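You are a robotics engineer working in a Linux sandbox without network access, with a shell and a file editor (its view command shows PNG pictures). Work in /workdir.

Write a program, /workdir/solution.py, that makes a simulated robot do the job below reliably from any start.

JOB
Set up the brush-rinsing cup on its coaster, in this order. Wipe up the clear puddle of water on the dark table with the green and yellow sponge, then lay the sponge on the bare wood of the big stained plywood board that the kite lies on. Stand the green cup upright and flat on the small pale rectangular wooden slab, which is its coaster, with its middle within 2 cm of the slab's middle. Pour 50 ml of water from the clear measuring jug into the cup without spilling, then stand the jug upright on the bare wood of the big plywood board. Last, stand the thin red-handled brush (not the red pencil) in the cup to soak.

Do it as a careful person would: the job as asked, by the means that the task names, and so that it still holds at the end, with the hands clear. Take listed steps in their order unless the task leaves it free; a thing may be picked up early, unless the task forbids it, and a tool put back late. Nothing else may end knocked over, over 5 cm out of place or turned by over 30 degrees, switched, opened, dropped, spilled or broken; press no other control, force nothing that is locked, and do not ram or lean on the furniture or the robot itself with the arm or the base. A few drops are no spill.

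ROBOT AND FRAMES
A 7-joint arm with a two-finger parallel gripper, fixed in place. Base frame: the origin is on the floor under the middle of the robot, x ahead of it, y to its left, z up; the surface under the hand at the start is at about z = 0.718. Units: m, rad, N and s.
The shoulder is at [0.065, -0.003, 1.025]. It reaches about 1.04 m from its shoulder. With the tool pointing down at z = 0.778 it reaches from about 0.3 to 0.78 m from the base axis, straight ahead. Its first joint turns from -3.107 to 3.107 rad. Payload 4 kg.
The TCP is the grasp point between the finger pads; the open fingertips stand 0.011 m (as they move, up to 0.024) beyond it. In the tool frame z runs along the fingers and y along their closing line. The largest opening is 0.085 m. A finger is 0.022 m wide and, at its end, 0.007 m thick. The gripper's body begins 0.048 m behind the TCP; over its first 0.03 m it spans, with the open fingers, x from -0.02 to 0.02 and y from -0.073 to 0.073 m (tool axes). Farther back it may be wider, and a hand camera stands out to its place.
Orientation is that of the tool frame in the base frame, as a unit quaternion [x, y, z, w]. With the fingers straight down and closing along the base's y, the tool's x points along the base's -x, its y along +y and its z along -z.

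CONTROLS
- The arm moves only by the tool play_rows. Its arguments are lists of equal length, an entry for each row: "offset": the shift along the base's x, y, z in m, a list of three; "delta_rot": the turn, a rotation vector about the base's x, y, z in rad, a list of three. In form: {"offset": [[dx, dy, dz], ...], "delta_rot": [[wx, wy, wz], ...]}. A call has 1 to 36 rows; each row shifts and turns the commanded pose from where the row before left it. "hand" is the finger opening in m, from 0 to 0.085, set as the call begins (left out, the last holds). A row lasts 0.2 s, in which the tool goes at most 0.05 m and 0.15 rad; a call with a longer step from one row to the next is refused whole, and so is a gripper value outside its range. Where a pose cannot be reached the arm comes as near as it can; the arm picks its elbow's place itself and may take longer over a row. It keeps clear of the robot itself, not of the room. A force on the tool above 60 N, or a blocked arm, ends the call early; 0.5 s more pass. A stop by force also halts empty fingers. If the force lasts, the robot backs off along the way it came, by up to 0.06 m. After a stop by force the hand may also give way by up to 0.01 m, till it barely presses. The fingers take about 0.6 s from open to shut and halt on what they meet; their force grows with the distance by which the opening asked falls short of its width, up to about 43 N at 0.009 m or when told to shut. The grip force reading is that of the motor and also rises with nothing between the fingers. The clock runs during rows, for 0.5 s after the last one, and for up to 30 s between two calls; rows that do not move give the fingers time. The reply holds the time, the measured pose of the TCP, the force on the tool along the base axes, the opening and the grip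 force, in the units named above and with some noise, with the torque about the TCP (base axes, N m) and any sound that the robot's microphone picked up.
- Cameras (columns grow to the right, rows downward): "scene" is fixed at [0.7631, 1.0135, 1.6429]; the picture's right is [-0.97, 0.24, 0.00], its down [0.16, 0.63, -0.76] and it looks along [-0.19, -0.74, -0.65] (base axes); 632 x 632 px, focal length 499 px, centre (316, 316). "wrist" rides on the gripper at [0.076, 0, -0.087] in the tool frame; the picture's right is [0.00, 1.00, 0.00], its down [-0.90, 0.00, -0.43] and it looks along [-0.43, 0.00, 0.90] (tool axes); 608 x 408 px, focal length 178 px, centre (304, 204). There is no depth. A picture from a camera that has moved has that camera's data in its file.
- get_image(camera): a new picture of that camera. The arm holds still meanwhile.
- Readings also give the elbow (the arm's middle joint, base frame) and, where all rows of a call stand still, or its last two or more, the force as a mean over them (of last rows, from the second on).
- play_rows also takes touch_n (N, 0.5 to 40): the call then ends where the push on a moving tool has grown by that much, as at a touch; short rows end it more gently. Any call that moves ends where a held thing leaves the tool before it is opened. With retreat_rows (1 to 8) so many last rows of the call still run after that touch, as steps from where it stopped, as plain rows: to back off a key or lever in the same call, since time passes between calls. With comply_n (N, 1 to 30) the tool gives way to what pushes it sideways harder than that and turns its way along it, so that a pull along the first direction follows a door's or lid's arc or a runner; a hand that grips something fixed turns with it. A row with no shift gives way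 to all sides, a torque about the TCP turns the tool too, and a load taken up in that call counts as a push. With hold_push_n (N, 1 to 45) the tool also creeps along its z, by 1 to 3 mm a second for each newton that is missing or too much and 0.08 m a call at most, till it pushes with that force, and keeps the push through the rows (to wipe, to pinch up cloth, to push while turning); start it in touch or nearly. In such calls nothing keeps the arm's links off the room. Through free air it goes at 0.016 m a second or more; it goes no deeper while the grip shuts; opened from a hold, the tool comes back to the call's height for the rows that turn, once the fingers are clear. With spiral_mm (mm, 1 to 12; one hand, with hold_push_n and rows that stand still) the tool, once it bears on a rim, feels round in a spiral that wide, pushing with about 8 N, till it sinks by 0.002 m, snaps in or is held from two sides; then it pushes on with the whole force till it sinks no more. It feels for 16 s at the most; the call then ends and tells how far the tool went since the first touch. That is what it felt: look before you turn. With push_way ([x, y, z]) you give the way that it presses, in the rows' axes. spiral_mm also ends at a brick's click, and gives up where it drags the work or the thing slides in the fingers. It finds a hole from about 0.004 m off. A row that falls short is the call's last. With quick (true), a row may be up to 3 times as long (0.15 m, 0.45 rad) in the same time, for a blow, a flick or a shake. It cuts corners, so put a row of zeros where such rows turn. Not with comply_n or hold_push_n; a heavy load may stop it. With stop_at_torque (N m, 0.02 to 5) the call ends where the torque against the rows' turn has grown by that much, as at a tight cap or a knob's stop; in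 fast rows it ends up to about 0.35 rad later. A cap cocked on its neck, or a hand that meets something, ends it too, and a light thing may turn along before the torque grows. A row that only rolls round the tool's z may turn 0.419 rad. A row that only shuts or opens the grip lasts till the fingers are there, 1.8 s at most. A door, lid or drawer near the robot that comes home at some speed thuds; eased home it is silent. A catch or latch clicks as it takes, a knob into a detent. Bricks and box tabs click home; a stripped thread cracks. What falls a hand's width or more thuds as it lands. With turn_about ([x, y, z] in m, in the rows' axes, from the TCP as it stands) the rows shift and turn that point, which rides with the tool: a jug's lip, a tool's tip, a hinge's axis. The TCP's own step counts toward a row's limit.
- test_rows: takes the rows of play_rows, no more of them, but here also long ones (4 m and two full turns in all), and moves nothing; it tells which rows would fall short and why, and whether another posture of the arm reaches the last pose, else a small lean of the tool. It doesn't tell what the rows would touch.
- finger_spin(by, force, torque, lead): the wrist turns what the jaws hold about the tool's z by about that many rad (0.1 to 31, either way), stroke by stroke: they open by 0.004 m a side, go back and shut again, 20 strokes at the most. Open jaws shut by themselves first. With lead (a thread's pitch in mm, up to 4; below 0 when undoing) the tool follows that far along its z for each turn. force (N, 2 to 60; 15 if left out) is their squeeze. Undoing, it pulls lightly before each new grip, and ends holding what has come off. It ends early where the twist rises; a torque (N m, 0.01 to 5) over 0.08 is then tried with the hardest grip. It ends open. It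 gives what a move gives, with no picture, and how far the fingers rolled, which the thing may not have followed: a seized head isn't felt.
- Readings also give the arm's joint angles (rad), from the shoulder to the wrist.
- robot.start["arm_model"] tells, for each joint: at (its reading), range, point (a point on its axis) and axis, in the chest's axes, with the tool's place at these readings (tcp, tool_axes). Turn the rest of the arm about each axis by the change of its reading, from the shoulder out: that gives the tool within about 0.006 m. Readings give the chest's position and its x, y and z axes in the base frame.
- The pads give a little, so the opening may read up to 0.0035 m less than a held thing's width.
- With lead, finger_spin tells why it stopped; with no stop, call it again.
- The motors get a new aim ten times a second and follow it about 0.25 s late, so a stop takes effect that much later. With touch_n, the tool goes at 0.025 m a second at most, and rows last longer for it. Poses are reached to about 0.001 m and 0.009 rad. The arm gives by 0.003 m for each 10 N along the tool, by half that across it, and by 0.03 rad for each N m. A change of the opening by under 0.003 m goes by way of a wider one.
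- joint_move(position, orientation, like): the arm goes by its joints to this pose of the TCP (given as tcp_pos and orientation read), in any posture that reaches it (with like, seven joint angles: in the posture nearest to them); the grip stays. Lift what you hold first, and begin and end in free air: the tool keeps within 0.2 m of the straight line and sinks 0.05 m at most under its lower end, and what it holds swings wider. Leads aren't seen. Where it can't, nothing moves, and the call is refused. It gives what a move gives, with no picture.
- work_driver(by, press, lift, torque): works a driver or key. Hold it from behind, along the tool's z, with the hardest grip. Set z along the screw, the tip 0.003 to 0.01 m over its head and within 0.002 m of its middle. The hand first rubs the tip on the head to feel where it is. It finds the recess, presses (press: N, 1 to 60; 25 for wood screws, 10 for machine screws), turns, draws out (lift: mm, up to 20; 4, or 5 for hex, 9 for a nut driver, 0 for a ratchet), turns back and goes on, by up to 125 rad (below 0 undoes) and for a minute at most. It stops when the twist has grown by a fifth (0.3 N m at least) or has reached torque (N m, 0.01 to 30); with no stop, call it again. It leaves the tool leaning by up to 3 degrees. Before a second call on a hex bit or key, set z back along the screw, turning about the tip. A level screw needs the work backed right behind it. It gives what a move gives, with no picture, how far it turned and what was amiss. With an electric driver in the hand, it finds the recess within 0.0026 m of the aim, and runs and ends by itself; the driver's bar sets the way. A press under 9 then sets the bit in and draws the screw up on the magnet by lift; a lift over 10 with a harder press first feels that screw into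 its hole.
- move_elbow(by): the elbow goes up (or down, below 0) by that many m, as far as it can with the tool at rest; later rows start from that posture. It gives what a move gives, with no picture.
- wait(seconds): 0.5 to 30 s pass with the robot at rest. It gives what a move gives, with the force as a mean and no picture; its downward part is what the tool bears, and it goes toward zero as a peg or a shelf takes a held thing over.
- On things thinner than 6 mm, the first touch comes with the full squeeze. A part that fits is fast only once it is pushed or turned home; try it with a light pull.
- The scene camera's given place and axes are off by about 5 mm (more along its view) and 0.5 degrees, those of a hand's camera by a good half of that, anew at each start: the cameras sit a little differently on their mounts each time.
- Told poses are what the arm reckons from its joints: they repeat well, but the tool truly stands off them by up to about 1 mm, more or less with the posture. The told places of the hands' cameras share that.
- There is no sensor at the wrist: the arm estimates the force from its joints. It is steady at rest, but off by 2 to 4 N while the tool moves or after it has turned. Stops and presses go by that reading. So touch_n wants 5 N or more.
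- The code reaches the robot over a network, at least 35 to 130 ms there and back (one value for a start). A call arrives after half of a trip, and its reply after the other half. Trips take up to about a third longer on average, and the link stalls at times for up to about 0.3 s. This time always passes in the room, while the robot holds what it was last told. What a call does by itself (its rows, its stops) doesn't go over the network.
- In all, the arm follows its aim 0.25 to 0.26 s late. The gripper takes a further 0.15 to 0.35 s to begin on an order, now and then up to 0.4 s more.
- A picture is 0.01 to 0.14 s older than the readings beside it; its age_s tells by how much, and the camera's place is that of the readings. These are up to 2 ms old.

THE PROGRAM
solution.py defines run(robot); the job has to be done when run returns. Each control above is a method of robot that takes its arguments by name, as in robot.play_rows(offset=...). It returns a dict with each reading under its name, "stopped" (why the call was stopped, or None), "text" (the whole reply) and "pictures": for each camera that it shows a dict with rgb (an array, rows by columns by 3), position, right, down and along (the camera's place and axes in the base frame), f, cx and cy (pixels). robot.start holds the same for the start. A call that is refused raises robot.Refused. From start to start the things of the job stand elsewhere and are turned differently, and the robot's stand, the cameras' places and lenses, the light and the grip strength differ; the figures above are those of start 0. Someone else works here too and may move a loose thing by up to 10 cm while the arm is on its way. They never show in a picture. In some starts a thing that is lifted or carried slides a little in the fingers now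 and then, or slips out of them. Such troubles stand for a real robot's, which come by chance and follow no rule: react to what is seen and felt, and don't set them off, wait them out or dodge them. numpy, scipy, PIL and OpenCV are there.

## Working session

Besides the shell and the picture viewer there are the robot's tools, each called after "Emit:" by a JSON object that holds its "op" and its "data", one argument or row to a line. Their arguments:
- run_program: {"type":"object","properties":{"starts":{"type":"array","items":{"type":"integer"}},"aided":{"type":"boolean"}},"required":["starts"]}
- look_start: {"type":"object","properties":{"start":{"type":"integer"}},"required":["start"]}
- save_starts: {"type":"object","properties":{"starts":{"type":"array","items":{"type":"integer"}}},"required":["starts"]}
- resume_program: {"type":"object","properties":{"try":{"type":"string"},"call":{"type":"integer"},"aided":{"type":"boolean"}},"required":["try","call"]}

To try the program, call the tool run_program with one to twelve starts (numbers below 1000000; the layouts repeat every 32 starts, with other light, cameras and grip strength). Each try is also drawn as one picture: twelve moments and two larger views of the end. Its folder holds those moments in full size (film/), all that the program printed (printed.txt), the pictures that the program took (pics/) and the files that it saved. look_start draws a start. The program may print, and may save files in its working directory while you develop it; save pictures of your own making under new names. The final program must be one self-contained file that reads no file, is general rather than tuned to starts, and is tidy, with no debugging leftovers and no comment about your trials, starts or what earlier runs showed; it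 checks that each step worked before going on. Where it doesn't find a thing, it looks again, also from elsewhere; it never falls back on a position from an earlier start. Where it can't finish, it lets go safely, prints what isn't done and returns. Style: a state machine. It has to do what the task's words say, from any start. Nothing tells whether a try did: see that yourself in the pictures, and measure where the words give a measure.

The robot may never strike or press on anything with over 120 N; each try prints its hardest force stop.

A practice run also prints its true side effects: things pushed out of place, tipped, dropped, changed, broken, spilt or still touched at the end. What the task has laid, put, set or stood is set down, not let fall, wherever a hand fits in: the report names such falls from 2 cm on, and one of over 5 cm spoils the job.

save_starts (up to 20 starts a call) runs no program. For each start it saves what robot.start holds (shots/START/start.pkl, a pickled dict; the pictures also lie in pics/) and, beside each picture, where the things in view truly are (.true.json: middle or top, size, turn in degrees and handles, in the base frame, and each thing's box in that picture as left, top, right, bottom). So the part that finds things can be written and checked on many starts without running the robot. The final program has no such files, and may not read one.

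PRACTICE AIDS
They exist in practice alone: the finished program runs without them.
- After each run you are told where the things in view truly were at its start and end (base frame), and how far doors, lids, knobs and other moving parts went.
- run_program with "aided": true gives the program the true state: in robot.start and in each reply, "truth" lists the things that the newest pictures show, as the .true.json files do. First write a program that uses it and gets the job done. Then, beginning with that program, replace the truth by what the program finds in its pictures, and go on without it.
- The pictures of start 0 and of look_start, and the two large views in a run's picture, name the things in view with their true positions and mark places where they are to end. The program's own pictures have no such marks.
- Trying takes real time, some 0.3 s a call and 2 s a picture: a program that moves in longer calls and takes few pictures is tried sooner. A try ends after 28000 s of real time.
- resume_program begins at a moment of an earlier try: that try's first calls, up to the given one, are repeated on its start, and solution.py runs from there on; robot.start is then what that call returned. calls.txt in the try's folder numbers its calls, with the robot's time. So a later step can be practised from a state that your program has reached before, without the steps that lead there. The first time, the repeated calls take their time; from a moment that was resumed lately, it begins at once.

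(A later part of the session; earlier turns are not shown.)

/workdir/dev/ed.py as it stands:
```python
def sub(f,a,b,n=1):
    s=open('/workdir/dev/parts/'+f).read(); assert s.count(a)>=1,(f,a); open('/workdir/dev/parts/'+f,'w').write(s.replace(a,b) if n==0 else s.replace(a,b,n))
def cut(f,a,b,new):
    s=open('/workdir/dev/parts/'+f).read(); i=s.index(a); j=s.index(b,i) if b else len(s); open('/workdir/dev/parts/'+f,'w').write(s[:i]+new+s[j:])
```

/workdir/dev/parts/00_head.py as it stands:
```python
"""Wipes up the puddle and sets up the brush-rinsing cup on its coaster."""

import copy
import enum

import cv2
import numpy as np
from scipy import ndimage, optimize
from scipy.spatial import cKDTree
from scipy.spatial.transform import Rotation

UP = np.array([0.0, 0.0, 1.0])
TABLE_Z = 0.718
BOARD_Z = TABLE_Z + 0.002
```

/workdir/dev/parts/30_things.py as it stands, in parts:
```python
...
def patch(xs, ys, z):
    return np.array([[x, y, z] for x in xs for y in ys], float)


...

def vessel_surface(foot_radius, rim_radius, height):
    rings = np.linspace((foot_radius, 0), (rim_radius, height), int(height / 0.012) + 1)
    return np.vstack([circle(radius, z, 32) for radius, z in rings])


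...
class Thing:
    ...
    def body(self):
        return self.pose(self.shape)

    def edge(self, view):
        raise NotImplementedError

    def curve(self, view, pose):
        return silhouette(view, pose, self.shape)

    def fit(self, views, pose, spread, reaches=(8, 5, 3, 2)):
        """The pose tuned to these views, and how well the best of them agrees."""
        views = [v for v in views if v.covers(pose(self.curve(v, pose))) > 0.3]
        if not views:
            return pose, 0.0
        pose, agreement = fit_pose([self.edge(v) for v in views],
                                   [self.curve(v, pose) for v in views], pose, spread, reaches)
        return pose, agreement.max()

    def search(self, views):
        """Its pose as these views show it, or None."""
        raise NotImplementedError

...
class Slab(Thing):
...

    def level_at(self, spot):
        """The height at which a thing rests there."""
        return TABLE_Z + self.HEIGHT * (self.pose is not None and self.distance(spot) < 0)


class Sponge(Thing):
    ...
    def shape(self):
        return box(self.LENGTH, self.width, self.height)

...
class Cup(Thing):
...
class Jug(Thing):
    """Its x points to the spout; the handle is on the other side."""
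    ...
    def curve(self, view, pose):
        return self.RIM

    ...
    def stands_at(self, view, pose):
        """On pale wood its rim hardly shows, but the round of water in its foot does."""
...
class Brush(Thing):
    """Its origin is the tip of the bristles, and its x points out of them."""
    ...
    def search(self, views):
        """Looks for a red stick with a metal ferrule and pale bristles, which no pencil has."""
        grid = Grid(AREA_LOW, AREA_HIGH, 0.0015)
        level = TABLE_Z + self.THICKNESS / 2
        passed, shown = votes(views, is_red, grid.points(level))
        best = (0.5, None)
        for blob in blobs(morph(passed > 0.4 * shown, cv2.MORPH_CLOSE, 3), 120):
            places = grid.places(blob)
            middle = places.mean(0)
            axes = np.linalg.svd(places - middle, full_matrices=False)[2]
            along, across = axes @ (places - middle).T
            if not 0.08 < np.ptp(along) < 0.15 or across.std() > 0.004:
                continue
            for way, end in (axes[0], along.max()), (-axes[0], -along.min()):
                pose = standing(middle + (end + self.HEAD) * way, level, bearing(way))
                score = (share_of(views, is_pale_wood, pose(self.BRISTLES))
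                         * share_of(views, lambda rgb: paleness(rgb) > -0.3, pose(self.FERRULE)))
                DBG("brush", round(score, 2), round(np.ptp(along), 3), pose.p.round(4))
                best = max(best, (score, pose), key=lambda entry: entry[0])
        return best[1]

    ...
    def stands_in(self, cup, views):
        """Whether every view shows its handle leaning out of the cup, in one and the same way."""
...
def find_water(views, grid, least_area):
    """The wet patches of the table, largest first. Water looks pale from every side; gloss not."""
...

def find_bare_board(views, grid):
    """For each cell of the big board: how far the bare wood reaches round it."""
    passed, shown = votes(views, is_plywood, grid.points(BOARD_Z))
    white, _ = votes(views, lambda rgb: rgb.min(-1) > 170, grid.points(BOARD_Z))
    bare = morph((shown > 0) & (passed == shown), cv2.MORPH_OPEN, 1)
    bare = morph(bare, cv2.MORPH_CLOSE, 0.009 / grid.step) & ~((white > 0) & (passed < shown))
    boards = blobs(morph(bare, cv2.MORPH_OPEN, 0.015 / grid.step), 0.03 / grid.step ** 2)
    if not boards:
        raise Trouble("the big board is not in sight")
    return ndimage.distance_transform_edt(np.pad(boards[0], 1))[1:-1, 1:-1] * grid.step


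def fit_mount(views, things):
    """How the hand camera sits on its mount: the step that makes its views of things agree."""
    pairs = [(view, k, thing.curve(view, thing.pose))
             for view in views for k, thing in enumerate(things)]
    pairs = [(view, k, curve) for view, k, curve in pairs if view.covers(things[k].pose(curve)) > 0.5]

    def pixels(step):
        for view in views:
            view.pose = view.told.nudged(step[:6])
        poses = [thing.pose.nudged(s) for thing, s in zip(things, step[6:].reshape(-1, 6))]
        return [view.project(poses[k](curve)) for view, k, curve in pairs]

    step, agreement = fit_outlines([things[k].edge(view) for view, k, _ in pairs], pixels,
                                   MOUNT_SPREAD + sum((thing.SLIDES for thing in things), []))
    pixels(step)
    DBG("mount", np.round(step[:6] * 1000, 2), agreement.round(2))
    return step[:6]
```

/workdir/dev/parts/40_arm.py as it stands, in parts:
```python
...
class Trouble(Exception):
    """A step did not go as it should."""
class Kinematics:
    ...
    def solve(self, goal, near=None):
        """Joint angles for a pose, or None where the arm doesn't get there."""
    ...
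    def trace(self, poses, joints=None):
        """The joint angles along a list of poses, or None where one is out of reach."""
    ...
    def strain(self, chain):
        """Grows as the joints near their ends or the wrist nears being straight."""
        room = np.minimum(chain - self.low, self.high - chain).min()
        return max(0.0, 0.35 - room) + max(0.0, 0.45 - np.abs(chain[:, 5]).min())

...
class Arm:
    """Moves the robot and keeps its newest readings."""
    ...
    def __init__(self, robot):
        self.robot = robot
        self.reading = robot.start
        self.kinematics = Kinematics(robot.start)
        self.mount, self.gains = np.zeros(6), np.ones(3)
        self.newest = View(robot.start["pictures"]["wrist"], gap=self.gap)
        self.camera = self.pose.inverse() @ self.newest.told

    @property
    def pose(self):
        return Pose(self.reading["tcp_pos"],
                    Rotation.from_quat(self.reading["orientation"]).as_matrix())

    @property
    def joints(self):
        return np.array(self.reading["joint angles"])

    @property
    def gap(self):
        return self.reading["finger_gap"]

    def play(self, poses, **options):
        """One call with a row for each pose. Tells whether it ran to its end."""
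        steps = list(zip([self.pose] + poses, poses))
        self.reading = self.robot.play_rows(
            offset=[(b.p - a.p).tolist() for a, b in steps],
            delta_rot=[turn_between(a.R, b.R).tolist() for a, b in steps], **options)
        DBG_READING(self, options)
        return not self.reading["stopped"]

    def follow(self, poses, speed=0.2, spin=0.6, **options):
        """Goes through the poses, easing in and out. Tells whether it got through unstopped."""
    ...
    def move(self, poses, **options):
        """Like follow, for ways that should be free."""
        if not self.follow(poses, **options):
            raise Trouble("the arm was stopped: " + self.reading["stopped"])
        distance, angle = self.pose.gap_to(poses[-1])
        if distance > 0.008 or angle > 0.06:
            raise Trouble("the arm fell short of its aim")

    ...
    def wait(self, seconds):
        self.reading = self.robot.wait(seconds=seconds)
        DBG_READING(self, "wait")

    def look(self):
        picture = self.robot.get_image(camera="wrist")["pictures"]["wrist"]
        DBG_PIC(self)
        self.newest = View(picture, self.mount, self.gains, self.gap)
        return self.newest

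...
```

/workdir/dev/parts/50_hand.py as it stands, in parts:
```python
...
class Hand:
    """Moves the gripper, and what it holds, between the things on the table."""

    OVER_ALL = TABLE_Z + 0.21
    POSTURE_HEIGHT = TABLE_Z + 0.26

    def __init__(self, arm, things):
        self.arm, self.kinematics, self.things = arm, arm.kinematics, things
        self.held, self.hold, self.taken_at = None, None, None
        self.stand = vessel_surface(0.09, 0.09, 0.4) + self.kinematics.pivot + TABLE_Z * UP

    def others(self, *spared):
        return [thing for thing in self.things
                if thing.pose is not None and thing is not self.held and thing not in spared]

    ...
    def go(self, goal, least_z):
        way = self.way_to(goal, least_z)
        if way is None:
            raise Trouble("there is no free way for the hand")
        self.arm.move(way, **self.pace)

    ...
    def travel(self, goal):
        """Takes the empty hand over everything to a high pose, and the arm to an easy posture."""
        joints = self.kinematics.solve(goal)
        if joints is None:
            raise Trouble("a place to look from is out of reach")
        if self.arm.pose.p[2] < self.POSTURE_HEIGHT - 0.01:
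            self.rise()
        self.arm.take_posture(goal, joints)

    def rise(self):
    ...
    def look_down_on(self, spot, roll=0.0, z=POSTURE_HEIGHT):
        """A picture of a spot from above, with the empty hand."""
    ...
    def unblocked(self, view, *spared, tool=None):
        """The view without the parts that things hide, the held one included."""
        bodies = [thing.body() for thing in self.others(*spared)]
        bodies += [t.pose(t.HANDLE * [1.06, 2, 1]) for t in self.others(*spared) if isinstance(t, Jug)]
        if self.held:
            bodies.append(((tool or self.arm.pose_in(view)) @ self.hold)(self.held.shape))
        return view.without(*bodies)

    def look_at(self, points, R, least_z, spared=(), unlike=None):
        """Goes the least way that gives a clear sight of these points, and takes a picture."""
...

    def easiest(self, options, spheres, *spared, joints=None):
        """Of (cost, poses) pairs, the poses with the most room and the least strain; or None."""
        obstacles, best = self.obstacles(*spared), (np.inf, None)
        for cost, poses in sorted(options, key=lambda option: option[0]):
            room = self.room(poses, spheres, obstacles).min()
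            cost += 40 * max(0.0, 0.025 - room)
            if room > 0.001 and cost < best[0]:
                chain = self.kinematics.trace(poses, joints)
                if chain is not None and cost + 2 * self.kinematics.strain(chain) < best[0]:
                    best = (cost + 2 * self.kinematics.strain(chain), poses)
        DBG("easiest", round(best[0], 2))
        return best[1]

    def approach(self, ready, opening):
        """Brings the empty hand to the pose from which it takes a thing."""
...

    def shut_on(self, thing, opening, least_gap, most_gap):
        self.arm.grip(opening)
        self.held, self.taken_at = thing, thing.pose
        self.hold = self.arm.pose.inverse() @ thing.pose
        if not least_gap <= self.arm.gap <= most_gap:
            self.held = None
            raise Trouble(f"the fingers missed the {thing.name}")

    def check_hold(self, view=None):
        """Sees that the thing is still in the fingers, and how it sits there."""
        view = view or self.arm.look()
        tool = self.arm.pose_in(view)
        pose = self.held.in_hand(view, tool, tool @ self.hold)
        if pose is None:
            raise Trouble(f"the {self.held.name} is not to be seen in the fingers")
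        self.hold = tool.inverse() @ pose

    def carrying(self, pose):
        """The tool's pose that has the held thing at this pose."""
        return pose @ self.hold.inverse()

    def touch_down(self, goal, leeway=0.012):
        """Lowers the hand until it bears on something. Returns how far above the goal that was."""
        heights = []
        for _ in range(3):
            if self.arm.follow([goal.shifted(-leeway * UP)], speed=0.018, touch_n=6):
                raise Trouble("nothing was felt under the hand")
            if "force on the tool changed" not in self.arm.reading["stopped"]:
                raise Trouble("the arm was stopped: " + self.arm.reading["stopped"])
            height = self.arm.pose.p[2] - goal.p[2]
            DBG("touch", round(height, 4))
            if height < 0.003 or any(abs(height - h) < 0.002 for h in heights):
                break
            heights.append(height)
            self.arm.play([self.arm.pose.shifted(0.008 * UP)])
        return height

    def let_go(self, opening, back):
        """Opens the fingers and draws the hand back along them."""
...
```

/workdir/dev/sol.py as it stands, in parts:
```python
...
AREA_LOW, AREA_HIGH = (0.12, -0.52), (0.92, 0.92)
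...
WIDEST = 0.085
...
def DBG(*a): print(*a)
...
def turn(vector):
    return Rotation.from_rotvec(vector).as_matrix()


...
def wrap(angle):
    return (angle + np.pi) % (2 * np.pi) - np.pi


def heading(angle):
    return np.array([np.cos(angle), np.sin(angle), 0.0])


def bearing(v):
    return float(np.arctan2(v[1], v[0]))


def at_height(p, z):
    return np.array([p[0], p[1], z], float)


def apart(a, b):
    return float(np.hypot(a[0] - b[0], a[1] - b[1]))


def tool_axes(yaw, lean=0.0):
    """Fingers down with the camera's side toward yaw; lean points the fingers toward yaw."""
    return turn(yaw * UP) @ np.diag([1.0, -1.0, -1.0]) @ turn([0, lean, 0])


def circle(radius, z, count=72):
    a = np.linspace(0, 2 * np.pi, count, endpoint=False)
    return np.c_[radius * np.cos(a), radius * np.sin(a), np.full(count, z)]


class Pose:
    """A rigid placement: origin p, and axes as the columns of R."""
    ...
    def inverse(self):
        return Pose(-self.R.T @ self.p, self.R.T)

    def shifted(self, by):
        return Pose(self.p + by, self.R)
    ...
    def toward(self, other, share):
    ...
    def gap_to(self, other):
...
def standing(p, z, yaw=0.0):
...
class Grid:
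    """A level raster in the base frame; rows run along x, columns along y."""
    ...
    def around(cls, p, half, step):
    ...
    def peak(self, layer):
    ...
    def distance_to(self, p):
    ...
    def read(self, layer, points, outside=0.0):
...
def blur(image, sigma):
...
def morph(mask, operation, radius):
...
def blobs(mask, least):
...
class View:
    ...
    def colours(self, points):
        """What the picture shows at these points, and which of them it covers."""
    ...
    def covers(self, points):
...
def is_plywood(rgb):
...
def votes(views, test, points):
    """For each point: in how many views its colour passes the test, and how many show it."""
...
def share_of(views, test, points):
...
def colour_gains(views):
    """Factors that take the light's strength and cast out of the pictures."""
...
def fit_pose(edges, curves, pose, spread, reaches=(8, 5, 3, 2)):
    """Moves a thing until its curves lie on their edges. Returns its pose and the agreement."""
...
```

```bash
cd /workdir/dev; python - <<'E'
from ed import *
sub('40_arm.py','''    def play(self''','''    @property
    def touched(self):
        return "changed by as much as was asked" in self.reading["text"]

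    def play(self''')
H='50_hand.py'
sub(H,'''"force on the tool changed" not in self.arm.reading["stopped"]''','not self.arm.touched')
sub(H,'POSTURE_HEIGHT = TABLE_Z + 0.26','POSTURE_HEIGHT = TABLE_Z + 0.28')
sub(H,'self.arm.pose.p[2] < self.POSTURE_HEIGHT - 0.01','self.arm.pose.p[2] < self.OVER_ALL + 0.015')
sub(H,'*spared, joints=None):','*spared, dearest=np.inf):')
sub(H,'self.obstacles(*spared), (np.inf, None)','self.obstacles(*spared), (dearest, None)')
sub(H,'self.kinematics.trace(poses, joints)','self.kinematics.trace(poses)')
sub(H,'''        DBG("easiest", round(best[0], 2))
''','''        DBG("easiest", round(best[0], 2)) if best[1] else None
''')
sub(H,'self.held, self.hold, self.taken_at = None, None, None','self.held, self.hold, self.taken_at, self.gaps = None, None, None, None')
cut(H,'    def shut_on','    def check_hold','''    def shut_on(self, thing, opening, gaps):
        """Grips a thing; gaps are the least and the most opening that show that it is held."""
        self.arm.grip(opening)
        self.gaps = gaps
        if not self.feels_load():
            raise Trouble(f"the fingers missed the {thing.name}")
        self.held, self.taken_at = thing, thing.pose
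        self.hold = self.arm.pose.inverse() @ thing.pose

    def feels_load(self):
        return self.gaps[0] <= self.arm.gap <= self.gaps[1] and self.arm.reading["finger_force"] > 1.5

    def lift(self, by):
        self.arm.move([self.arm.pose.shifted(by * UP)], speed=0.06)

''')
T='30_things.py'
cut(T,'''        views = [v for v in views if v.covers(pose(self.curve''','    def search','''        shares = np.array([view.covers(pose(self.curve(view, pose))) for view in views])
        views = [view for view, share in zip(views, shares) if share > 0.3]
        if not views:
            return pose, 0.0
        pose, agreement = fit_pose([self.edge(v) for v in views],
                                   [self.curve(v, pose) for v in views], pose, spread, reaches)
        return pose, np.max(agreement / np.maximum(shares[shares > 0.3], 0.8))

''')
sub(T,'''    def edge(self, view):
        raise''','''    def middle(self):
        return self.body().mean(0)

    def edge(self, view):
        raise''')
sub(T,'''    def level_at(''','''    def lies_unmoved(self, view):
        inner, outer = (self.pose(rectangle(self.LENGTH + d, self.WIDTH + d, self.HEIGHT))
                        for d in (-0.016, 0.024))
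        DBG("slab unmoved", share_of([view], is_table, inner), share_of([view], is_pale_wood, outer))
        return (share_of([view], is_table, inner) < 0.15
                and share_of([view], is_pale_wood, outer) < 0.15)

    def level_at(''')
sub(T,'''def vessel_surface(''','''def rectangle(length, width, z):
    """Points along the edges of a level rectangle."""
    xs, ys = (np.linspace(-d / 2, d / 2, int(d / 0.005) + 2) for d in (length, width))
    return np.vstack([patch(xs, ys[[0, -1]], z), patch(xs[[0, -1]], ys, z)])


def vessel_surface(''')
sub(T,'0.08 < np.ptp','0.07 < np.ptp')
cut(T,'def find_bare_board','def fit_mount','''class Ground:
    """Where the table and the big board are bare."""

    def __init__(self):
        self.grid = Grid(AREA_LOW, AREA_HIGH, 0.003)
        self.table, self.board = np.zeros((2, *self.grid.x.shape), bool)

    def map_table(self, views, unblocked_views, puddle):
        """What the things of the job stand on counts as table."""
        points = self.grid.points(TABLE_Z)
        passed, shown = votes(unblocked_views, is_table, points)
        bare = (passed >= 0.5 * shown) & (votes(views, is_table, points)[1] > 0)
        bare |= cKDTree(puddle).query(points[..., :2], distance_upper_bound=0.01)[0] < 0.01
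        self.table = blur(bare, 1.5) > 0.5

    def map_board(self, view):
        """Notes the bare plywood as far as this view covers it; specks of stain don't count."""
        rgb, seen = view.colours(self.grid.points(BOARD_Z))
        seen &= self.grid.distance_to(view.pose.p) < 1.3 * (view.pose.p[2] - BOARD_Z)
        bare = np.where(seen, is_plywood(rgb), self.board)
        bare = morph(morph(bare, cv2.MORPH_OPEN, 1), cv2.MORPH_CLOSE, 3)
        bare &= ~(seen & (rgb.min(-1) > 170) & ~is_plywood(rgb))
        areas = blobs(morph(bare, cv2.MORPH_OPEN, 5), 0.03 / self.grid.step ** 2)
        if areas:
            self.board = areas[0]

    def is_on_board(self, thing):
        board = ndimage.binary_fill_holes(self.board)
        return self.grid.read(board, thing.pose(thing.surface)).mean() > 0.85

    def board_spot(self, taken):
        """The middle of the roomiest bare wood near the robot, clear of (place, radius) pairs."""
        bare = self.board.copy()
        for place, radius in taken:
            bare &= self.grid.distance_to(place) > radius
        room = ndimage.distance_transform_edt(np.pad(bare, 1))[1:-1, 1:-1] * self.grid.step
        if room.max() < 0.05:
            raise Trouble("no bare wood is free on the big board")
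        return self.grid.peak(np.minimum(room, 0.082) - 0.06 * self.grid.distance_to([0, 0]))


''')
E
cat > parts/60_job.py <<'E'

# ---------------------------------------------------------------- plans

HANDLE_GRIP = Pose([-0.094, 0, 0.122], tool_axes(0, 0.75))
RIM_GRIPS = [standing([0, 0], 0, place) @ Pose([0.0578, 0, 0.135], turn([0, 0.06, 0]))
             @ Pose([0, 0, 0], tool_axes(side, lean))
             for lean in (0, 0.35, -0.35) for side in (np.pi / 2, -np.pi / 2)
             for place in np.radians([-135, -100, -65, 65, 100, 135])]
STAND_OFF = Pose([0, 0, -0.075])
ALL_ROUND = np.radians(np.arange(-180, 180, 10))


def plan_grasp(hand, thing, grips, opening, pose=None, dearest=np.inf):
    """Of (cost, grip) pairs, the tool's pose for the one that suits best; or None."""
    options = []
    for cost, grip in grips:
        grasp = (pose or thing.pose) @ grip
        options.append((cost + 0.03 * hand.arm.pose.gap_to(grasp)[1],
                        [grasp @ STAND_OFF, grasp, grasp.shifted(0.04 * UP), grasp.shifted(0.1 * UP)]))
    poses = hand.easiest(options, hand.spheres(opening), thing, dearest=dearest)
    return poses and poses[1]


def plan_setting(hand, spot, z, yaws):
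    """The tool's pose that has the held thing upright at a spot, turned as suits best."""
    options = []
    for yaw in yaws:
        goal = hand.carrying(standing(spot, z, yaw))
        options.append((0.1 * hand.arm.pose.gap_to(goal)[1],
                        [goal.shifted(0.1 * UP), goal.shifted(0.04 * UP), goal, goal @ STAND_OFF]))
    poses = hand.easiest(options, hand.spheres(WIDEST))
    if poses is None:
        raise Trouble(f"the hand can't set the {hand.held.name} down there")
    return poses[2]


def free_places(hand, ground, thing, near, yaws):
    """Poses on the bare table with room for a thing, the nearest first."""
    obstacles = hand.obstacles(thing)
    shifts = patch(*[np.arange(-0.24, 0.25, 0.04)] * 2, 0)
    for shift in sorted(shifts, key=np.linalg.norm):
        for yaw in yaws:
            pose = standing(near + shift, TABLE_Z - thing.shape[:, 2].min(), yaw)
            points = pose(thing.surface)
            if (ground.grid.read(ground.table, points).min() > 0.5
                    and obstacles.query(points)[0].min() > 0.02):
                yield pose


def plan_jug_turn(hand, ground, jug):
    """A grip on the rim, and the poses through which the jug goes till its handle is at hand."""
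    def passage(target, swing):
        start = jug.pose.shifted(0.035 * UP)
        there = Pose(target.p + 0.035 * UP, start.R)
        slide = np.linspace(0, 1, int(apart(start.p, there.p) / 0.03) + 2)
        return ([start.toward(there, share) for share in slide]
                + [there @ Pose([0, 0, 0], turn(angle * UP))
                   for angle in np.linspace(0, swing, int(abs(swing) / 0.25) + 2)])

    pivot, outward = hand.kinematics.pivot, hand.outward(jug.pose.p)
    handy = pivot + np.clip(apart(jug.pose.p, pivot), 0.5, 0.62) * heading(outward)
    yaws = sorted(outward + np.array([-0.7, 0, 0.7]), key=lambda yaw: abs(wrap(yaw - jug.pose.yaw)))
    for dearest in (0.5, 1.5):
        for target in itertools.islice(free_places(hand, ground, jug, handy, yaws), 30):
            if not plan_grasp(hand, jug, [(0, HANDLE_GRIP)], 0.05, target, dearest=0.4):
                continue
            short = wrap(target.yaw - jug.pose.yaw)
            for swing in (short, short - np.copysign(2 * np.pi, short)):
                way = passage(target, swing)
                if hand.obstacles(jug).query([pose(jug.surface) for pose in way[1:]])[0].min() < 0.01:
                    continue
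                options = [(0.2 * abs(grip.R[2, 0]),
                            [jug.pose @ grip @ STAND_OFF] + [p @ grip for p in [jug.pose, *way, target]]
                            + [target @ grip @ STAND_OFF]) for grip in RIM_GRIPS]
                poses = hand.easiest(options, hand.spheres(0.035), jug, dearest=dearest)
                if poses:
                    return jug.pose.inverse() @ poses[1], way + [target]
    raise Trouble("there is no way to bring the jug's handle round")


def plan_strokes(hand, slab, wet, margin):
    """Tool poses that lead the held sponge over these wet places, past the things round them."""
    sponge, obstacles = hand.held, hand.obstacles(slab)
    grid = Grid(wet.min(0) - 0.045, wet.max(0) + 0.045, 0.004)
    centres = grid.points(TABLE_Z).reshape(-1, 3)
    outline = rectangle(sponge.LENGTH, sponge.width, 0)
    wet = wet[::len(wet) // 300 + 1]
    best = (-np.inf, None)
    for yaw in ALL_ROUND:
        flat = standing([0, 0], 0, yaw)
        tool = hand.carrying(flat)
        joints = hand.kinematics.solve(tool.shifted(centres.mean(0)))
        if joints is None:
            continue
        spheres = hand.spheres(hand.arm.gap, sponge, hand.hold)
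        free = centres[slab.distance(centres[:, None] + flat(outline)).min(1) > margin]
        distance = obstacles.query(free[:, None] + tool(spheres[:, :3]), distance_upper_bound=0.07)[0]
        free = free[(distance - spheres[:, 3]).min(1) > 0.003]
        if len(free):
            local = np.abs((wet - free[:, None, :2]) @ flat.R[:2, :2])
            depth = np.minimum(([sponge.LENGTH / 2, sponge.width / 2] - local).min(-1), 0.012)
            merit = (100 * depth.max(0).mean() + 20 * depth.max(0).min()
                     - 0.02 * hand.arm.pose.gap_to(tool)[1] - 0.3 * hand.kinematics.strain(joints[None]))
            best = max(best, (merit, (tool, free, depth)), key=lambda entry: entry[0])
    if best[1] is None:
        raise Trouble("the sponge can't get at the water")
    tool, free, depth = best[1]
    covered = depth >= depth.max(0) - 0.002
    stops, left = [], np.ones(len(wet), bool)
    while left.any():
        stop = np.argmax(covered[:, left].sum(1) - np.linalg.norm(free[:, :2] - wet.mean(0), axis=1))
        stops.append(free[stop])
        left &= ~covered[stop]
    ring = sorted(stops[1:], key=lambda p: bearing(p - stops[0]))
    corners = [stops[0], *ring, *ring[:1], *(stops[0] + circle(0.008, 0, 4)), stops[0]]
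    path = np.vstack([np.linspace(a, b, int(apart(a, b) / 0.008) + 2)
                      for a, b in zip(corners, corners[1:])])
    DBG("strokes", round(best[0], 2), round(np.degrees(tool.yaw)), len(stops), depth.max(0).min().round(4))
    return [tool.shifted(p) for p in free[cKDTree(free).query(path)[1]]]


class Pouring:
    """The jug's poses round the cup: it faces one way, and waits on one side between pours."""

    WAITING, READY = np.radians([45, 56])
    TILTS = np.radians([0, 20, 40, 55, 70, 90])
    LIP_HEIGHTS = [0.16, 0.155, 0.085, 0.045, 0.018, 0.012]

    def __init__(self, hand, cup):
        self.hand, self.cup = hand, cup
        options, choices = [], {}
        for self.yaw, self.side in itertools.product(ALL_ROUND, (1, -1)):
            poses = ([self.beside(tilt) for tilt in (0, 0.4, self.WAITING)]
                     + [self.over(tilt) for tilt in np.radians([45, 60, 72, 84])])
            options.append((0.05 * hand.arm.pose.gap_to(poses[0])[1]
                            + 0.2 * apart(hand.arm.pose.p, poses[0].p), poses))
            choices[id(poses)] = self.yaw, self.side
        poses = hand.easiest(options, hand.spheres(hand.arm.gap, hand.held, hand.hold), cup)
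        if poses is None:
            raise Trouble("the arm can't tip the jug over the cup")
        self.yaw, self.side = choices[id(poses)]
        DBG("pouring", np.degrees(self.yaw), self.side)

    def over(self, tilt):
        R = turn(self.yaw * UP) @ turn([0, tilt, 0])
        height = Cup.HEIGHT + np.interp(tilt, self.TILTS, self.LIP_HEIGHTS)
        lip = self.cup.pose.p + height * UP - 0.012 * heading(self.yaw)
        return self.hand.carrying(Pose(lip - R @ Jug.LIP, R))

    def beside(self, tilt):
        return self.over(tilt).shifted(turn(self.yaw * UP) @ [0.04, 0.17 * self.side, 0])

    def sweep(self, start, end):
        return [self.over(tilt) for tilt in np.linspace(start, end, 7)[1:]]


# ---------------------------------------------------------------- the job

class State(enum.Enum):
    SURVEY = "look the table over"
    TAKE_SPONGE = "take the sponge"
    WIPE = "wipe up the puddle"
    LAY_SPONGE = "lay the sponge on the board"
    TAKE_CUP = "take the cup"
    STAND_CUP = "stand the cup on its coaster"
    TAKE_JUG = "take the jug"
    TURN_JUG = "bring the jug's handle round"
    POUR = "pour 50 ml into the cup"
    STAND_JUG = "stand the jug on the board"
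    TAKE_BRUSH = "take the brush"
    SOAK_BRUSH = "stand the brush in the cup"
    INSPECT = "look the work over"
    PUT_BACK = "put down what the hand holds"
    RECOVER = "get clear"
    GIVE_UP = "let go safely"
    END = "end"


class Job:
    """The state machine. Each state is a method of that name, which returns the next state."""

    DOSE, FIRST_TILT, ML_PER_RAD = 50.0, np.radians(68), np.degrees(14.0)
    MOST_VISITS = 10
    LOOKOUTS = [(0.36, 0.50, 0.4, 0.2), (0.33, 0.22, 0.0, 0.15), (0.33, -0.10, 0.0, 0.15),
                (0.50, 0.40, 0.6, 0.3), (0.57, 0.12, 0.0, 0.3)]

    def __init__(self, robot):
        self.arm = Arm(robot)
        self.slab, self.jug, self.brush = Slab(), Jug(), Brush()
        self.cup, self.sponge = Cup(self.slab), Sponge(self.slab)
        self.things = [self.slab, self.cup, self.jug, self.sponge, self.brush]
        self.hand, self.ground = Hand(self.arm, self.things), Ground()
        self.steps = {State.WIPE: (self.sponge, State.TAKE_SPONGE),
                      State.LAY_SPONGE: (self.sponge, State.TAKE_SPONGE),
                      State.STAND_CUP: (self.cup, State.TAKE_CUP),
                      State.POUR: (self.jug, State.TAKE_JUG),
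                      State.STAND_JUG: (self.jug, State.TAKE_JUG),
                      State.SOAK_BRUSH: (self.brush, State.TAKE_BRUSH)}
        self.done, self.visits = set(), collections.Counter()
        self.puddle, self.passes = None, 0
        self.first_content, self.last_tilt = None, None

    def run(self):
        state = State.SURVEY
        while state is not State.END:
            self.visits[state] += 1
            if self.visits[state] > self.MOST_VISITS:
                state = State.GIVE_UP
            DBG("==", state.name, self.arm.reading["t"])
            try:
                state = getattr(self, state.name.lower())()
            except (Trouble, self.arm.robot.Refused) as trouble:
                print(f"Could not {state.value}: {trouble}")
                state = State.END if state is State.GIVE_UP else State.RECOVER
        undone = [step.value for step in self.steps if step not in self.done]
        print("Not done: " + "; ".join(undone) if undone else "The job is done.")

    def next_state(self):
        if self.puddle is None:
            return State.SURVEY
        for step, (thing, taking) in self.steps.items():
            if step not in self.done:
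                if self.hand.held is thing:
                    return step
                return State.PUT_BACK if self.hand.held else taking
        return State.INSPECT

    def finish(self, step, holds=True):
        """Notes whether a step's result holds, and goes on with the first one that doesn't."""
        (self.done.add if holds else self.done.discard)(step)
        return self.next_state()

    # ------------------------------------------------------------ looking

    def search(self, thing, views):
        spared = [self.slab, self.brush] if thing is self.slab else self.things
        return thing.search([self.hand.unblocked(view, *spared) for view in views])

    def sight(self, thing, *views):
        """Notes where these views show a thing. Tells whether they do."""
        pose = self.search(thing, views)
        thing.pose = pose or thing.pose
        return pose is not None

    def notice_moves(self, view):
        """Follows the things that someone has moved, as far as this view shows them."""
        for thing in self.hand.others(self.brush):
            if view.covers(thing.body()) > 0.3:
                pose = self.search(thing, [view])
                if pose and 0.012 < apart(pose.p, thing.pose.p) < 0.15:
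                    print(f"The {thing.name} is no longer where it was.")
                    thing.pose = pose

    def lookouts(self):
        """Pictures from all over the table, from other places each time round."""
        wander = self.visits[State.RECOVER]
        for x, y, yaw, lean in self.LOOKOUTS:
            shift = 0.03 * min(wander, 1) * heading(2.4 * wander)
            self.hand.travel(Pose([x, y, TABLE_Z + 0.32] + shift,
                                  tool_axes(yaw + 0.3 * np.sin(2 * wander), lean)))
            yield self.arm.look()

    def locate(self, thing):
        """Finds a thing anew: from above its last place, from higher up, then from all over."""
        def views():
            if thing.pose is not None:
                for roll, higher in (0, 0), (0.9, 0.08), (-0.9, 0.08):
                    yield self.hand.look_down_on(thing.middle(), roll, Hand.POSTURE_HEIGHT + higher)
            yield from self.lookouts()

        for view in views():
            self.notice_moves(view)
            if self.sight(thing, view):
                return view
        raise Trouble(f"the {thing.name} is not to be found")

    def survey(self):
        self.arm.gains = np.ones(3)
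        views = list(self.lookouts())
        self.arm.gains = colour_gains(views)
        for view in views:
            view.rgb *= self.arm.gains.astype(np.float32)
        for thing in self.slab, self.cup:
            if not self.sight(thing, *views):
                raise Trouble(f"the {thing.name} is not to be found")
        between = (self.slab.pose.p + self.cup.pose.p) / 2
        close_views = [self.hand.look_down_on(between, roll, TABLE_Z + 0.235)
                       for roll in (-2.0, -0.5, 1.2)]
        self.arm.mount = fit_mount(views + close_views, [self.slab, self.cup])
        for thing in self.things:
            if not self.sight(thing, *views, *close_views) and thing is not self.brush:
                self.locate(thing)
        for view in views:
            self.ground.map_board(self.hand.unblocked(view))
        self.ground.board_spot([])
        views += close_views
        clear_views = [self.hand.unblocked(view) for view in views]
        puddles = find_water(clear_views, Grid(AREA_LOW, AREA_HIGH, 0.002), 0.0018)
        if not puddles:
            raise Trouble("the puddle is not to be found")
        self.puddle = puddles[0]
        DBG("puddle", len(self.puddle), self.puddle.mean(0))
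        self.ground.map_table(views, clear_views, self.puddle)
        return self.next_state()

    # ------------------------------------------------------------ taking and setting down

    def close_in(self, thing, grips, opening):
        """Brings the open fingers before a thing, and starts over if it is moved meanwhile.

        Returns the tool's pose for the grip.
        """
        def plan():
            grasp = plan_grasp(self.hand, thing, grips(), opening)
            if grasp is None:
                raise Trouble(f"the hand can't get at the {thing.name}")
            return grasp

        grasp, confirmed = plan(), False
        for _ in range(4):
            self.hand.approach(grasp @ STAND_OFF, opening)
            in_sight = self.sight(thing, self.arm.look()) or confirmed
            if not in_sight:
                self.locate(thing)
            planned, grasp = grasp, plan()
            distance, angle = planned.gap_to(grasp)
            confirmed = distance < 0.012 and angle < 0.2
            if in_sight and confirmed:
                self.arm.move([grasp @ Pose([0, 0, -0.045])], speed=0.08)
                return grasp
        raise Trouble(f"the {thing.name} does not stay in one place")

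    def enclose(self, grasp):
        if not self.arm.follow([grasp], speed=0.025, touch_n=8):
            self.arm.move([self.arm.pose @ STAND_OFF], speed=0.06)
            raise Trouble("the fingers met something")

    def set_down(self, goal, opening):
        """Lowers the held thing until it rests, and lets go if that is where it should rest."""
        if self.hand.touch_down(goal) > (0.008 if self.hand.held is self.jug else 0.02):
            self.hand.lift(0.04)
            raise Trouble(f"the {self.hand.held.name} came to bear too high up")
        self.arm.play([self.arm.pose.shifted(0.001 * UP)])
        self.hand.let_go(opening, 0.075)

    def put_back(self):
        hand, thing, place = self.hand, self.hand.held, self.hand.taken_at
        if hand.obstacles(self.slab).query(place(thing.surface))[0].min() < 0.005:
            place = next(free_places(hand, self.ground, thing, place.p, [place.yaw]), place)
        for _ in range(2):
            above = hand.carrying(place).shifted(0.07 * UP)
            hand.go(above, above.p[2])
            with contextlib.suppress(Trouble):
                hand.check_hold()
        hand.touch_down(hand.carrying(place), leeway=0.03)
        hand.let_go(min(self.arm.gap + 0.03, WIDEST), 0.075)
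        for thing in self.slab, self.cup:
            self.locate(thing)
        return self.next_state()

    def recover(self):
        hand = self.hand
        self.arm.wait(0.5)
        if hand.held and hand.feels_load():
            return State.PUT_BACK
        if hand.held:
            print(f"The {hand.held.name} has left the fingers.")
        if hand.held or self.arm.pose.p[2] < Hand.OVER_ALL:
            hand.let_go(min(self.arm.gap + 0.025, WIDEST), 0.04)
        return self.next_state()

    def give_up(self):
        if self.hand.held and self.hand.feels_load():
            self.put_back()
        self.hand.let_go(min(self.arm.gap + 0.025, WIDEST), 0.04)
        self.hand.rise()
        return State.END

    # ------------------------------------------------------------ sponge

    def take_sponge(self):
        sponge = self.sponge

        def grips():
            return [(abs(lean) + 2 * abs(cant),
                     Pose([0, 0, sponge.height - 0.001], tool_axes(yaw, lean) @ turn([cant, 0, 0])))
                    for yaw in (0, np.pi) for lean in (0, 0.2, -0.2, 0.4, -0.4)
                    for cant in (0, 0.15, -0.15)]

        self.locate(sponge)
        self.enclose(self.close_in(sponge, grips, WIDEST))
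        self.hand.shut_on(sponge, 0.8 * sponge.width, (0.7 * sponge.width, sponge.width))
        self.hand.lift(0.035)
        self.hand.check_hold()
        return self.next_state()

    def water_left(self):
        """The places of the puddle that two new pictures show wet, and their area."""
        hand, middle = self.hand, self.puddle.mean(0)
        points = np.c_[self.puddle, np.full(len(self.puddle), TABLE_Z)][::10]
        views = []
        for _ in range(2):
            views.append(hand.look_at(points, self.arm.pose.R, self.skimming_height(),
                                      [self.slab], views[0] if views else None))
            hand.check_hold(views[-1])
            self.notice_moves(views[-1])
        grid = Grid.around(middle, 0.12, 0.001)
        patches = find_water([hand.unblocked(view) for view in views], grid, 1e-5)
        near = [p for p in patches if cKDTree(self.puddle).query(p.mean(0))[0] < 0.035]
        DBG("water", [(len(p), p.mean(0).round(3).tolist()) for p in near])
        wet = np.vstack(near + [np.empty((0, 2))])
        return wet, len(wet) * grid.step ** 2

    def skimming_height(self):
        """The tool's height that has the held thing a little above the table."""
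        return self.hand.carrying(standing([0, 0], TABLE_Z + 0.035)).p[2]

    def wipe(self):
        wet, area = self.water_left()
        if self.passes and area < (0.4e-4 if self.passes < 4 else 3e-4):
            return self.finish(State.WIPE)
        if not self.passes:
            wet = np.vstack([wet, self.puddle])
        strokes = plan_strokes(self.hand, self.slab, wet, 0.001 - 0.002 * min(self.passes, 3))
        self.hand.go(strokes[0].shifted(0.025 * UP), self.skimming_height())
        height = self.hand.touch_down(strokes[0])
        self.arm.wait(1.5)
        self.arm.move([pose.shifted(height * UP) for pose in strokes], speed=0.025)
        self.passes += 1
        self.hand.lift(0.035)
        return State.WIPE

    def lay_sponge(self):
        hand, ground, sponge = self.hand, self.ground, self.sponge

        def choose():
            taken = [(thing.middle(), 0.09) for thing in hand.others()]
            if State.STAND_JUG not in self.done:
                taken.append((ground.board_spot([]), 0.1))
            spot = ground.board_spot(taken)
            return spot, plan_setting(hand, spot, BOARD_Z, ALL_ROUND)

        spot, goal = choose()
        view = hand.look_at(circle(0.055, 0) + at_height(spot, BOARD_Z), goal.R,
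                            self.skimming_height() + 0.01)
        hand.check_hold(view)
        ground.map_board(hand.unblocked(view))
        spot, goal = choose()
        hand.go(goal.shifted(0.025 * UP), self.skimming_height() + 0.01)
        self.set_down(goal, WIDEST)
        self.locate(sponge)
        return self.finish(State.LAY_SPONGE, ground.is_on_board(sponge))

    # ------------------------------------------------------------ cup

    def take_cup(self):
        def grips():
            return [(0.1 * abs(wrap(yaw - sideways)), Pose([0, 0, Cup.HEIGHT - 0.018], tool_axes(yaw)))
                    for yaw in ALL_ROUND]

        self.locate(self.slab)
        self.locate(self.cup)
        sideways = wrap(2 * bearing(self.cup.pose.p - self.slab.pose.p) - np.pi) / 2
        self.enclose(self.close_in(self.cup, grips, WIDEST))
        self.hand.shut_on(self.cup, 0.069, (0.072, 0.082))
        self.hand.lift(0.03)
        self.hand.check_hold()
        return self.next_state()

    def stand_cup(self):
        hand, slab = self.hand, self.slab
        top = slab.pose(rectangle(0.9 * Slab.LENGTH, 0.9 * Slab.WIDTH, Slab.HEIGHT))
        goal = plan_setting(hand, slab.pose.p, TABLE_Z + Slab.HEIGHT, ALL_ROUND)
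        hand.go(goal.shifted(0.022 * UP), self.skimming_height())
        view = self.arm.look()
        hand.check_hold(view)
        if not slab.lies_unmoved(hand.unblocked(view, slab)):
            wider = top + 0.6 * (top - top.mean(0))
            if not self.sight(slab, hand.look_at(wider, goal.R, self.skimming_height(), self.things)):
                raise Trouble("the slab is not where it was")
            if apart(slab.pose.p, top.mean(0)) > 0.005:
                return State.STAND_CUP
            hand.go(goal.shifted(0.022 * UP), self.skimming_height())
        self.set_down(goal, WIDEST)
        return self.finish(State.STAND_CUP, self.cup_is_centred(self.locate(self.cup), 0.012))

    def cup_is_centred(self, view, within=0.018):
        self.sight(self.slab, view)
        DBG("cup off centre", apart(self.cup.pose.p, self.slab.pose.p))
        return apart(self.cup.pose.p, self.slab.pose.p) < within

    # ------------------------------------------------------------ jug

    def take_jug(self):
        grips = [(0, HANDLE_GRIP)]
        self.locate(self.jug)
        if not plan_grasp(self.hand, self.jug, grips, 0.05, dearest=0.6):
            return State.TURN_JUG
        self.enclose(self.close_in(self.jug, lambda: grips, 0.05))
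        self.hand.shut_on(self.jug, 0.0, (0.016, 0.027))
        self.hand.lift(0.03)
        self.hand.check_hold()
        return self.next_state()

    def turn_jug(self):
        hand, planned_for = self.hand, self.jug.pose
        grip, way = plan_jug_turn(hand, self.ground, self.jug)
        grasp = self.close_in(self.jug, lambda: [(0, grip)], 0.035)
        if apart(self.jug.pose.p, planned_for.p) > 0.012:
            self.arm.move([grasp @ STAND_OFF])
            return State.TAKE_JUG
        self.enclose(grasp)
        hand.shut_on(self.jug, 0.0, (-0.002, 0.009))
        hand.lift(0.035)
        self.arm.move([hand.carrying(pose) for pose in way[1:-1]], speed=0.09, spin=0.5)
        self.set_down(hand.carrying(way[-1]), 0.035)
        return State.TAKE_JUG

    def pour(self):
        hand, arm, cup = self.hand, self.arm, self.cup
        pouring = Pouring(hand, cup)
        hand.go(pouring.beside(0), pouring.beside(0).p[2])
        for tilt in np.radians(25), Pouring.WAITING:
            hand.check_hold()
            arm.move([pouring.beside(tilt)], speed=0.08, spin=0.25)
        for _ in range(12):
            arm.wait(1.0)
            view = arm.look()
            hand.check_hold(view)
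            if not self.sight(cup, view):
                raise Trouble("the cup is not where it was")
            if not self.cup_is_centred(view):
                return self.finish(State.STAND_CUP, False)
            content = cup.content(view)
            if self.last_tilt is None:
                self.first_content = content
            missing = self.DOSE - (content - self.first_content)
            DBG("CONTENT", round(content, 1), "missing", round(missing, 1), "after", self.last_tilt and np.degrees(self.last_tilt).round(2))
            if missing < 3:
                print(f"Poured {self.DOSE - missing:.0f} ml.")
                arm.move([pouring.beside(0)], speed=0.08, spin=0.25)
                hand.check_hold()
                return self.finish(State.POUR)
            self.pour_once(pouring, self.FIRST_TILT if self.last_tilt is None
                           else self.last_tilt + min(missing, 30) / self.ML_PER_RAD)
            arm.move([pouring.over(Pouring.WAITING), pouring.beside(Pouring.WAITING)],
                     speed=0.08, spin=0.2)
        raise Trouble("the water in the cup does not rise as it should")

    def pour_once(self, pouring, tilt):
        """Tips the jug this far over the cup, unless either has shifted on the way there."""
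        hand, arm, ready = self.hand, self.arm, Pouring.READY
        arm.move([pouring.beside(Pouring.WAITING), pouring.over(Pouring.WAITING)]
                 + pouring.sweep(Pouring.WAITING, ready), speed=0.07, spin=0.15)
        view = arm.look()
        hand.check_hold(view)
        seen, agreement = self.cup.fit([view], self.cup.pose, Cup.SLIDES)
        DBG("cup under the lip", round(agreement, 2), (seen.p - self.cup.pose.p).round(4))
        if (agreement < 0.3 or apart(seen.p, self.cup.pose.p) > 0.008
                or arm.pose.gap_to(pouring.over(ready))[1] > 0.08):
            return
        self.last_tilt = min(tilt, np.radians(84))
        try:
            arm.move(pouring.sweep(ready, self.last_tilt), speed=0.04, spin=0.06)
            arm.wait(3.0)
        finally:
            reached = (arm.pose @ hand.hold).tilt
            arm.move(pouring.sweep(reached, ready), speed=0.05, spin=0.12)
        arm.wait(1.0)

    def stand_jug(self):
        hand, jug = self.hand, self.jug

        def choose():
            return self.ground.board_spot([(thing.middle(), 0.07) for thing in hand.others()])

        spot = choose()
        goal = plan_setting(hand, spot, BOARD_Z, hand.outward(spot) + np.linspace(-0.6, 0.6, 7))
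        hand.go(goal.shifted(0.075 * UP), goal.p[2] + 0.11)
        self.notice_moves(self.arm.look())
        if apart(choose(), spot) > 0.015:
            return State.STAND_JUG
        self.set_down(goal, 0.05)
        view = hand.look_down_on(jug.middle())
        return self.finish(State.STAND_JUG, jug.stands_at(view, jug.pose))

    # ------------------------------------------------------------ brush

    def take_brush(self):
        def grips():
            return [(5 * abs(back - 0.13) + 0.5 * (0.45 - lean),
                     Pose([-back, 0, -0.003], tool_axes(0, lean)) @ Pose(-PAD_CORNER))
                    for back in (0.115, 0.13, 0.145, 0.16) for lean in (0.45, 0.25, 0.05)]

        self.locate(self.brush)
        grasp = self.close_in(self.brush, grips, 0.024)
        self.arm.move([grasp.shifted(0.02 * UP)], speed=0.08)
        self.hand.touch_down(grasp)
        self.arm.play([self.arm.pose.shifted(0.0012 * UP)])
        self.hand.shut_on(self.brush, 0.0, (0.003, 0.011))
        self.hand.lift(0.03)
        self.hand.check_hold()
        return self.next_state()

    def soak_brush(self):
        hand, cup = self.hand, self.cup

        def inside(yaw):
            """The tool's pose with the brush leaning in the cup much as it will rest there."""
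            tip = cup.pose.p + 0.015 * heading(yaw) + (Cup.FLOOR + 0.004) * UP
            return hand.carrying(Pose(tip, turn(yaw * UP) @ turn([0, np.radians(63), 0])))

        clear = (Cup.HEIGHT + 0.02) * UP
        options = [(0.05 * self.arm.pose.gap_to(goal)[1], [goal.shifted(clear), goal, goal @ STAND_OFF])
                   for goal in map(inside, ALL_ROUND)]
        poses = hand.easiest(options, hand.spheres(0.03), cup)
        if poses is None:
            raise Trouble("the hand can't get to the cup")
        yaw = (poses[1] @ hand.hold).yaw
        hand.go(poses[0], self.arm.pose.p[2])
        view = self.arm.look()
        hand.check_hold(view)
        if not self.sight(cup, view):
            raise Trouble("the cup is not where it was")
        if not self.cup_is_centred(view):
            return self.finish(State.STAND_CUP, False)
        goal = inside(yaw)
        if goal.gap_to(poses[1])[0] > 0.012 or goal.gap_to(poses[1])[1] > 0.1:
            return State.SOAK_BRUSH
        self.arm.move([goal.shifted(clear)], speed=0.05)
        if not self.arm.follow([goal], speed=0.025, touch_n=8) and self.arm.pose.p[2] > goal.p[2] + 0.015:
            hand.lift(0.1)
            raise Trouble("the brush met something on its way in")
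        self.arm.grip(0.012)
        hand.let_go(0.03, 0.075)
        return self.finish(State.SOAK_BRUSH)

    def inspect(self):
        hand, cup = self.hand, self.cup
        views = [hand.look_down_on(cup.pose.p + 0.07 * side * heading(hand.outward(cup.pose.p) + 1.57))
                 for side in (1, -1)]
        if not self.sight(cup, *views):
            views = [self.locate(cup)]
        self.finish(State.STAND_CUP, self.cup_is_centred(views[0]))
        self.finish(State.SOAK_BRUSH, self.brush.stands_in(cup, views))
        self.locate(self.sponge)
        self.finish(State.LAY_SPONGE, self.ground.is_on_board(self.sponge))
        view = hand.look_down_on(self.jug.middle())
        state = self.finish(State.STAND_JUG, self.jug.stands_at(view, self.jug.pose))
        return State.END if state is State.INSPECT else state


def run(robot):
    Job(robot).run()
E
python - <<'E'
import sys; sys.path.insert(0,'/workdir/dev')
from ed import *
sub('00_head.py','import copy\nimport enum\n','import collections\nimport contextlib\nimport copy\nimport enum\nimport itertools\n')
open('/workdir/dev/parts/07_dbg.py','w').write('''def DBG(*a): print(*a,file=_LOG()); _LOG().flush()
_PICS=[]; _F=[]; _N=[0]
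def _LOG():
    if not _F: _F.append(open('log.txt','w'))
    return _F[0]
_print=print
def print(*a,**k):
    _print(*a,**k)
    if 'file' not in k: DBG('PRINT',*a)
def DBG_PIC(arm):
    import json
    _N[0]+=1
    _PICS.append(dict(gap=arm.gap,mount=list(arm.mount),gains=[float(x) for x in arm.gains],p=list(arm.pose.p),R=arm.pose.R.tolist(),t=arm.reading['t'])); json.dump(_PICS,open('picmeta.json','w'))
    DBG('   pic',len(_PICS)-1)
def DBG_READING(arm,opt):
    l=arm.reading; _N[0]+=1
    extra={k:v for k,v in l.items() if k not in ('t','tcp_pos','contact_force','ft_torque','finger_gap','finger_force','joint angles','stopped','text','pictures','truth','arm_model','elbow','chest position','chest axes','orientation',"joints allow a turn about the tool's z of",'mean force')}
    DBG('     .',_N[0],l['t'],l['tcp_pos'],'F',l['contact_force'],'g',l['finger_gap'],l['finger_force'],'q',np.round(l['joint angles'],1).tolist(),opt or '',str(extra).replace("the force on the tool changed by as much as was asked; the commanded pose now lies on the row's line, as far along as the tool go",'touch')[:250] if extra else '')
''')
E
sh build.sh; cp sol.py ../solution.py; python -c "import sol"; wc -l sol.py; python -m pyflakes sol.py 2>&1 | head
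```

```text
1909 sol.py
python3.13: No module named pyflakes
```

Emit:
{"op": "run_program", "data": {
  "starts": [3]
}}

```text
start 3: the program ran to its end; ended at 731 s after 335 calls; force stops 0; side effects: none; picture: runs/008_start3/film.png
truly, at the start (base frame, m): sponge middle [0.35, -0.009, 0.734]; plywood work board top [0.91, -0.03, 0.72], turned -90.0 degrees; rinse cup middle [0.32, 0.4, 0.761], turned -90.0 degrees; dye sample board middle [0.368, 0.205, 0.722], turned -179.0 degrees; measuring jug middle [0.448, 0.407, 0.79], turned -90.0 degrees; glue brush middle [0.35, -0.116, 0.721], turned -178.0 degrees
truly, at the end (base frame, m): sponge middle [0.352, -0.011, 0.734]; plywood work board top [0.91, -0.03, 0.72], turned -90.0 degrees; rinse cup middle [0.32, 0.4, 0.761], turned -90.0 degrees; dye sample board middle [0.368, 0.205, 0.722], turned -179.0 degrees; measuring jug middle [0.448, 0.407, 0.79], turned -90.0 degrees; glue brush middle [0.35, -0.116, 0.721], turned -178.0 degrees
Could not look the table over: the slab is not to be found
Could not look the table over: it found no way there; nothing moved
Could not wipe up the puddle: nothing was felt under the hand
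The sponge is no longer where it was.
Could not wipe up the puddle: nothing was felt under the hand
The sponge is no longer where it was.
Could not wipe up the puddle: nothing was felt under the hand
The sponge is no longer where it was.
Could not wipe up the puddle: nothing was felt under the hand
The sponge is no longer where it was.
Could not wipe up the puddle: nothing was felt under the hand
The sponge is no longer where it was.
Could not wipe up the puddle: nothing was felt under the hand
The sponge is no longer where it was.
Could not wipe up the puddle: nothing was felt under the hand
The sponge is no longer where it was.
Could not wipe up the puddle: nothing was felt under the hand
The sponge is no longer where it was.
Could not wipe up the puddle: nothing was felt under the hand
The sponge is no longer where it was.
Not done: wipe up the puddle; lay the sponge on the board; stand the cup on its coaster; pour 50 ml into the cup; stand the jug on the board; stand the brush in the cup
```

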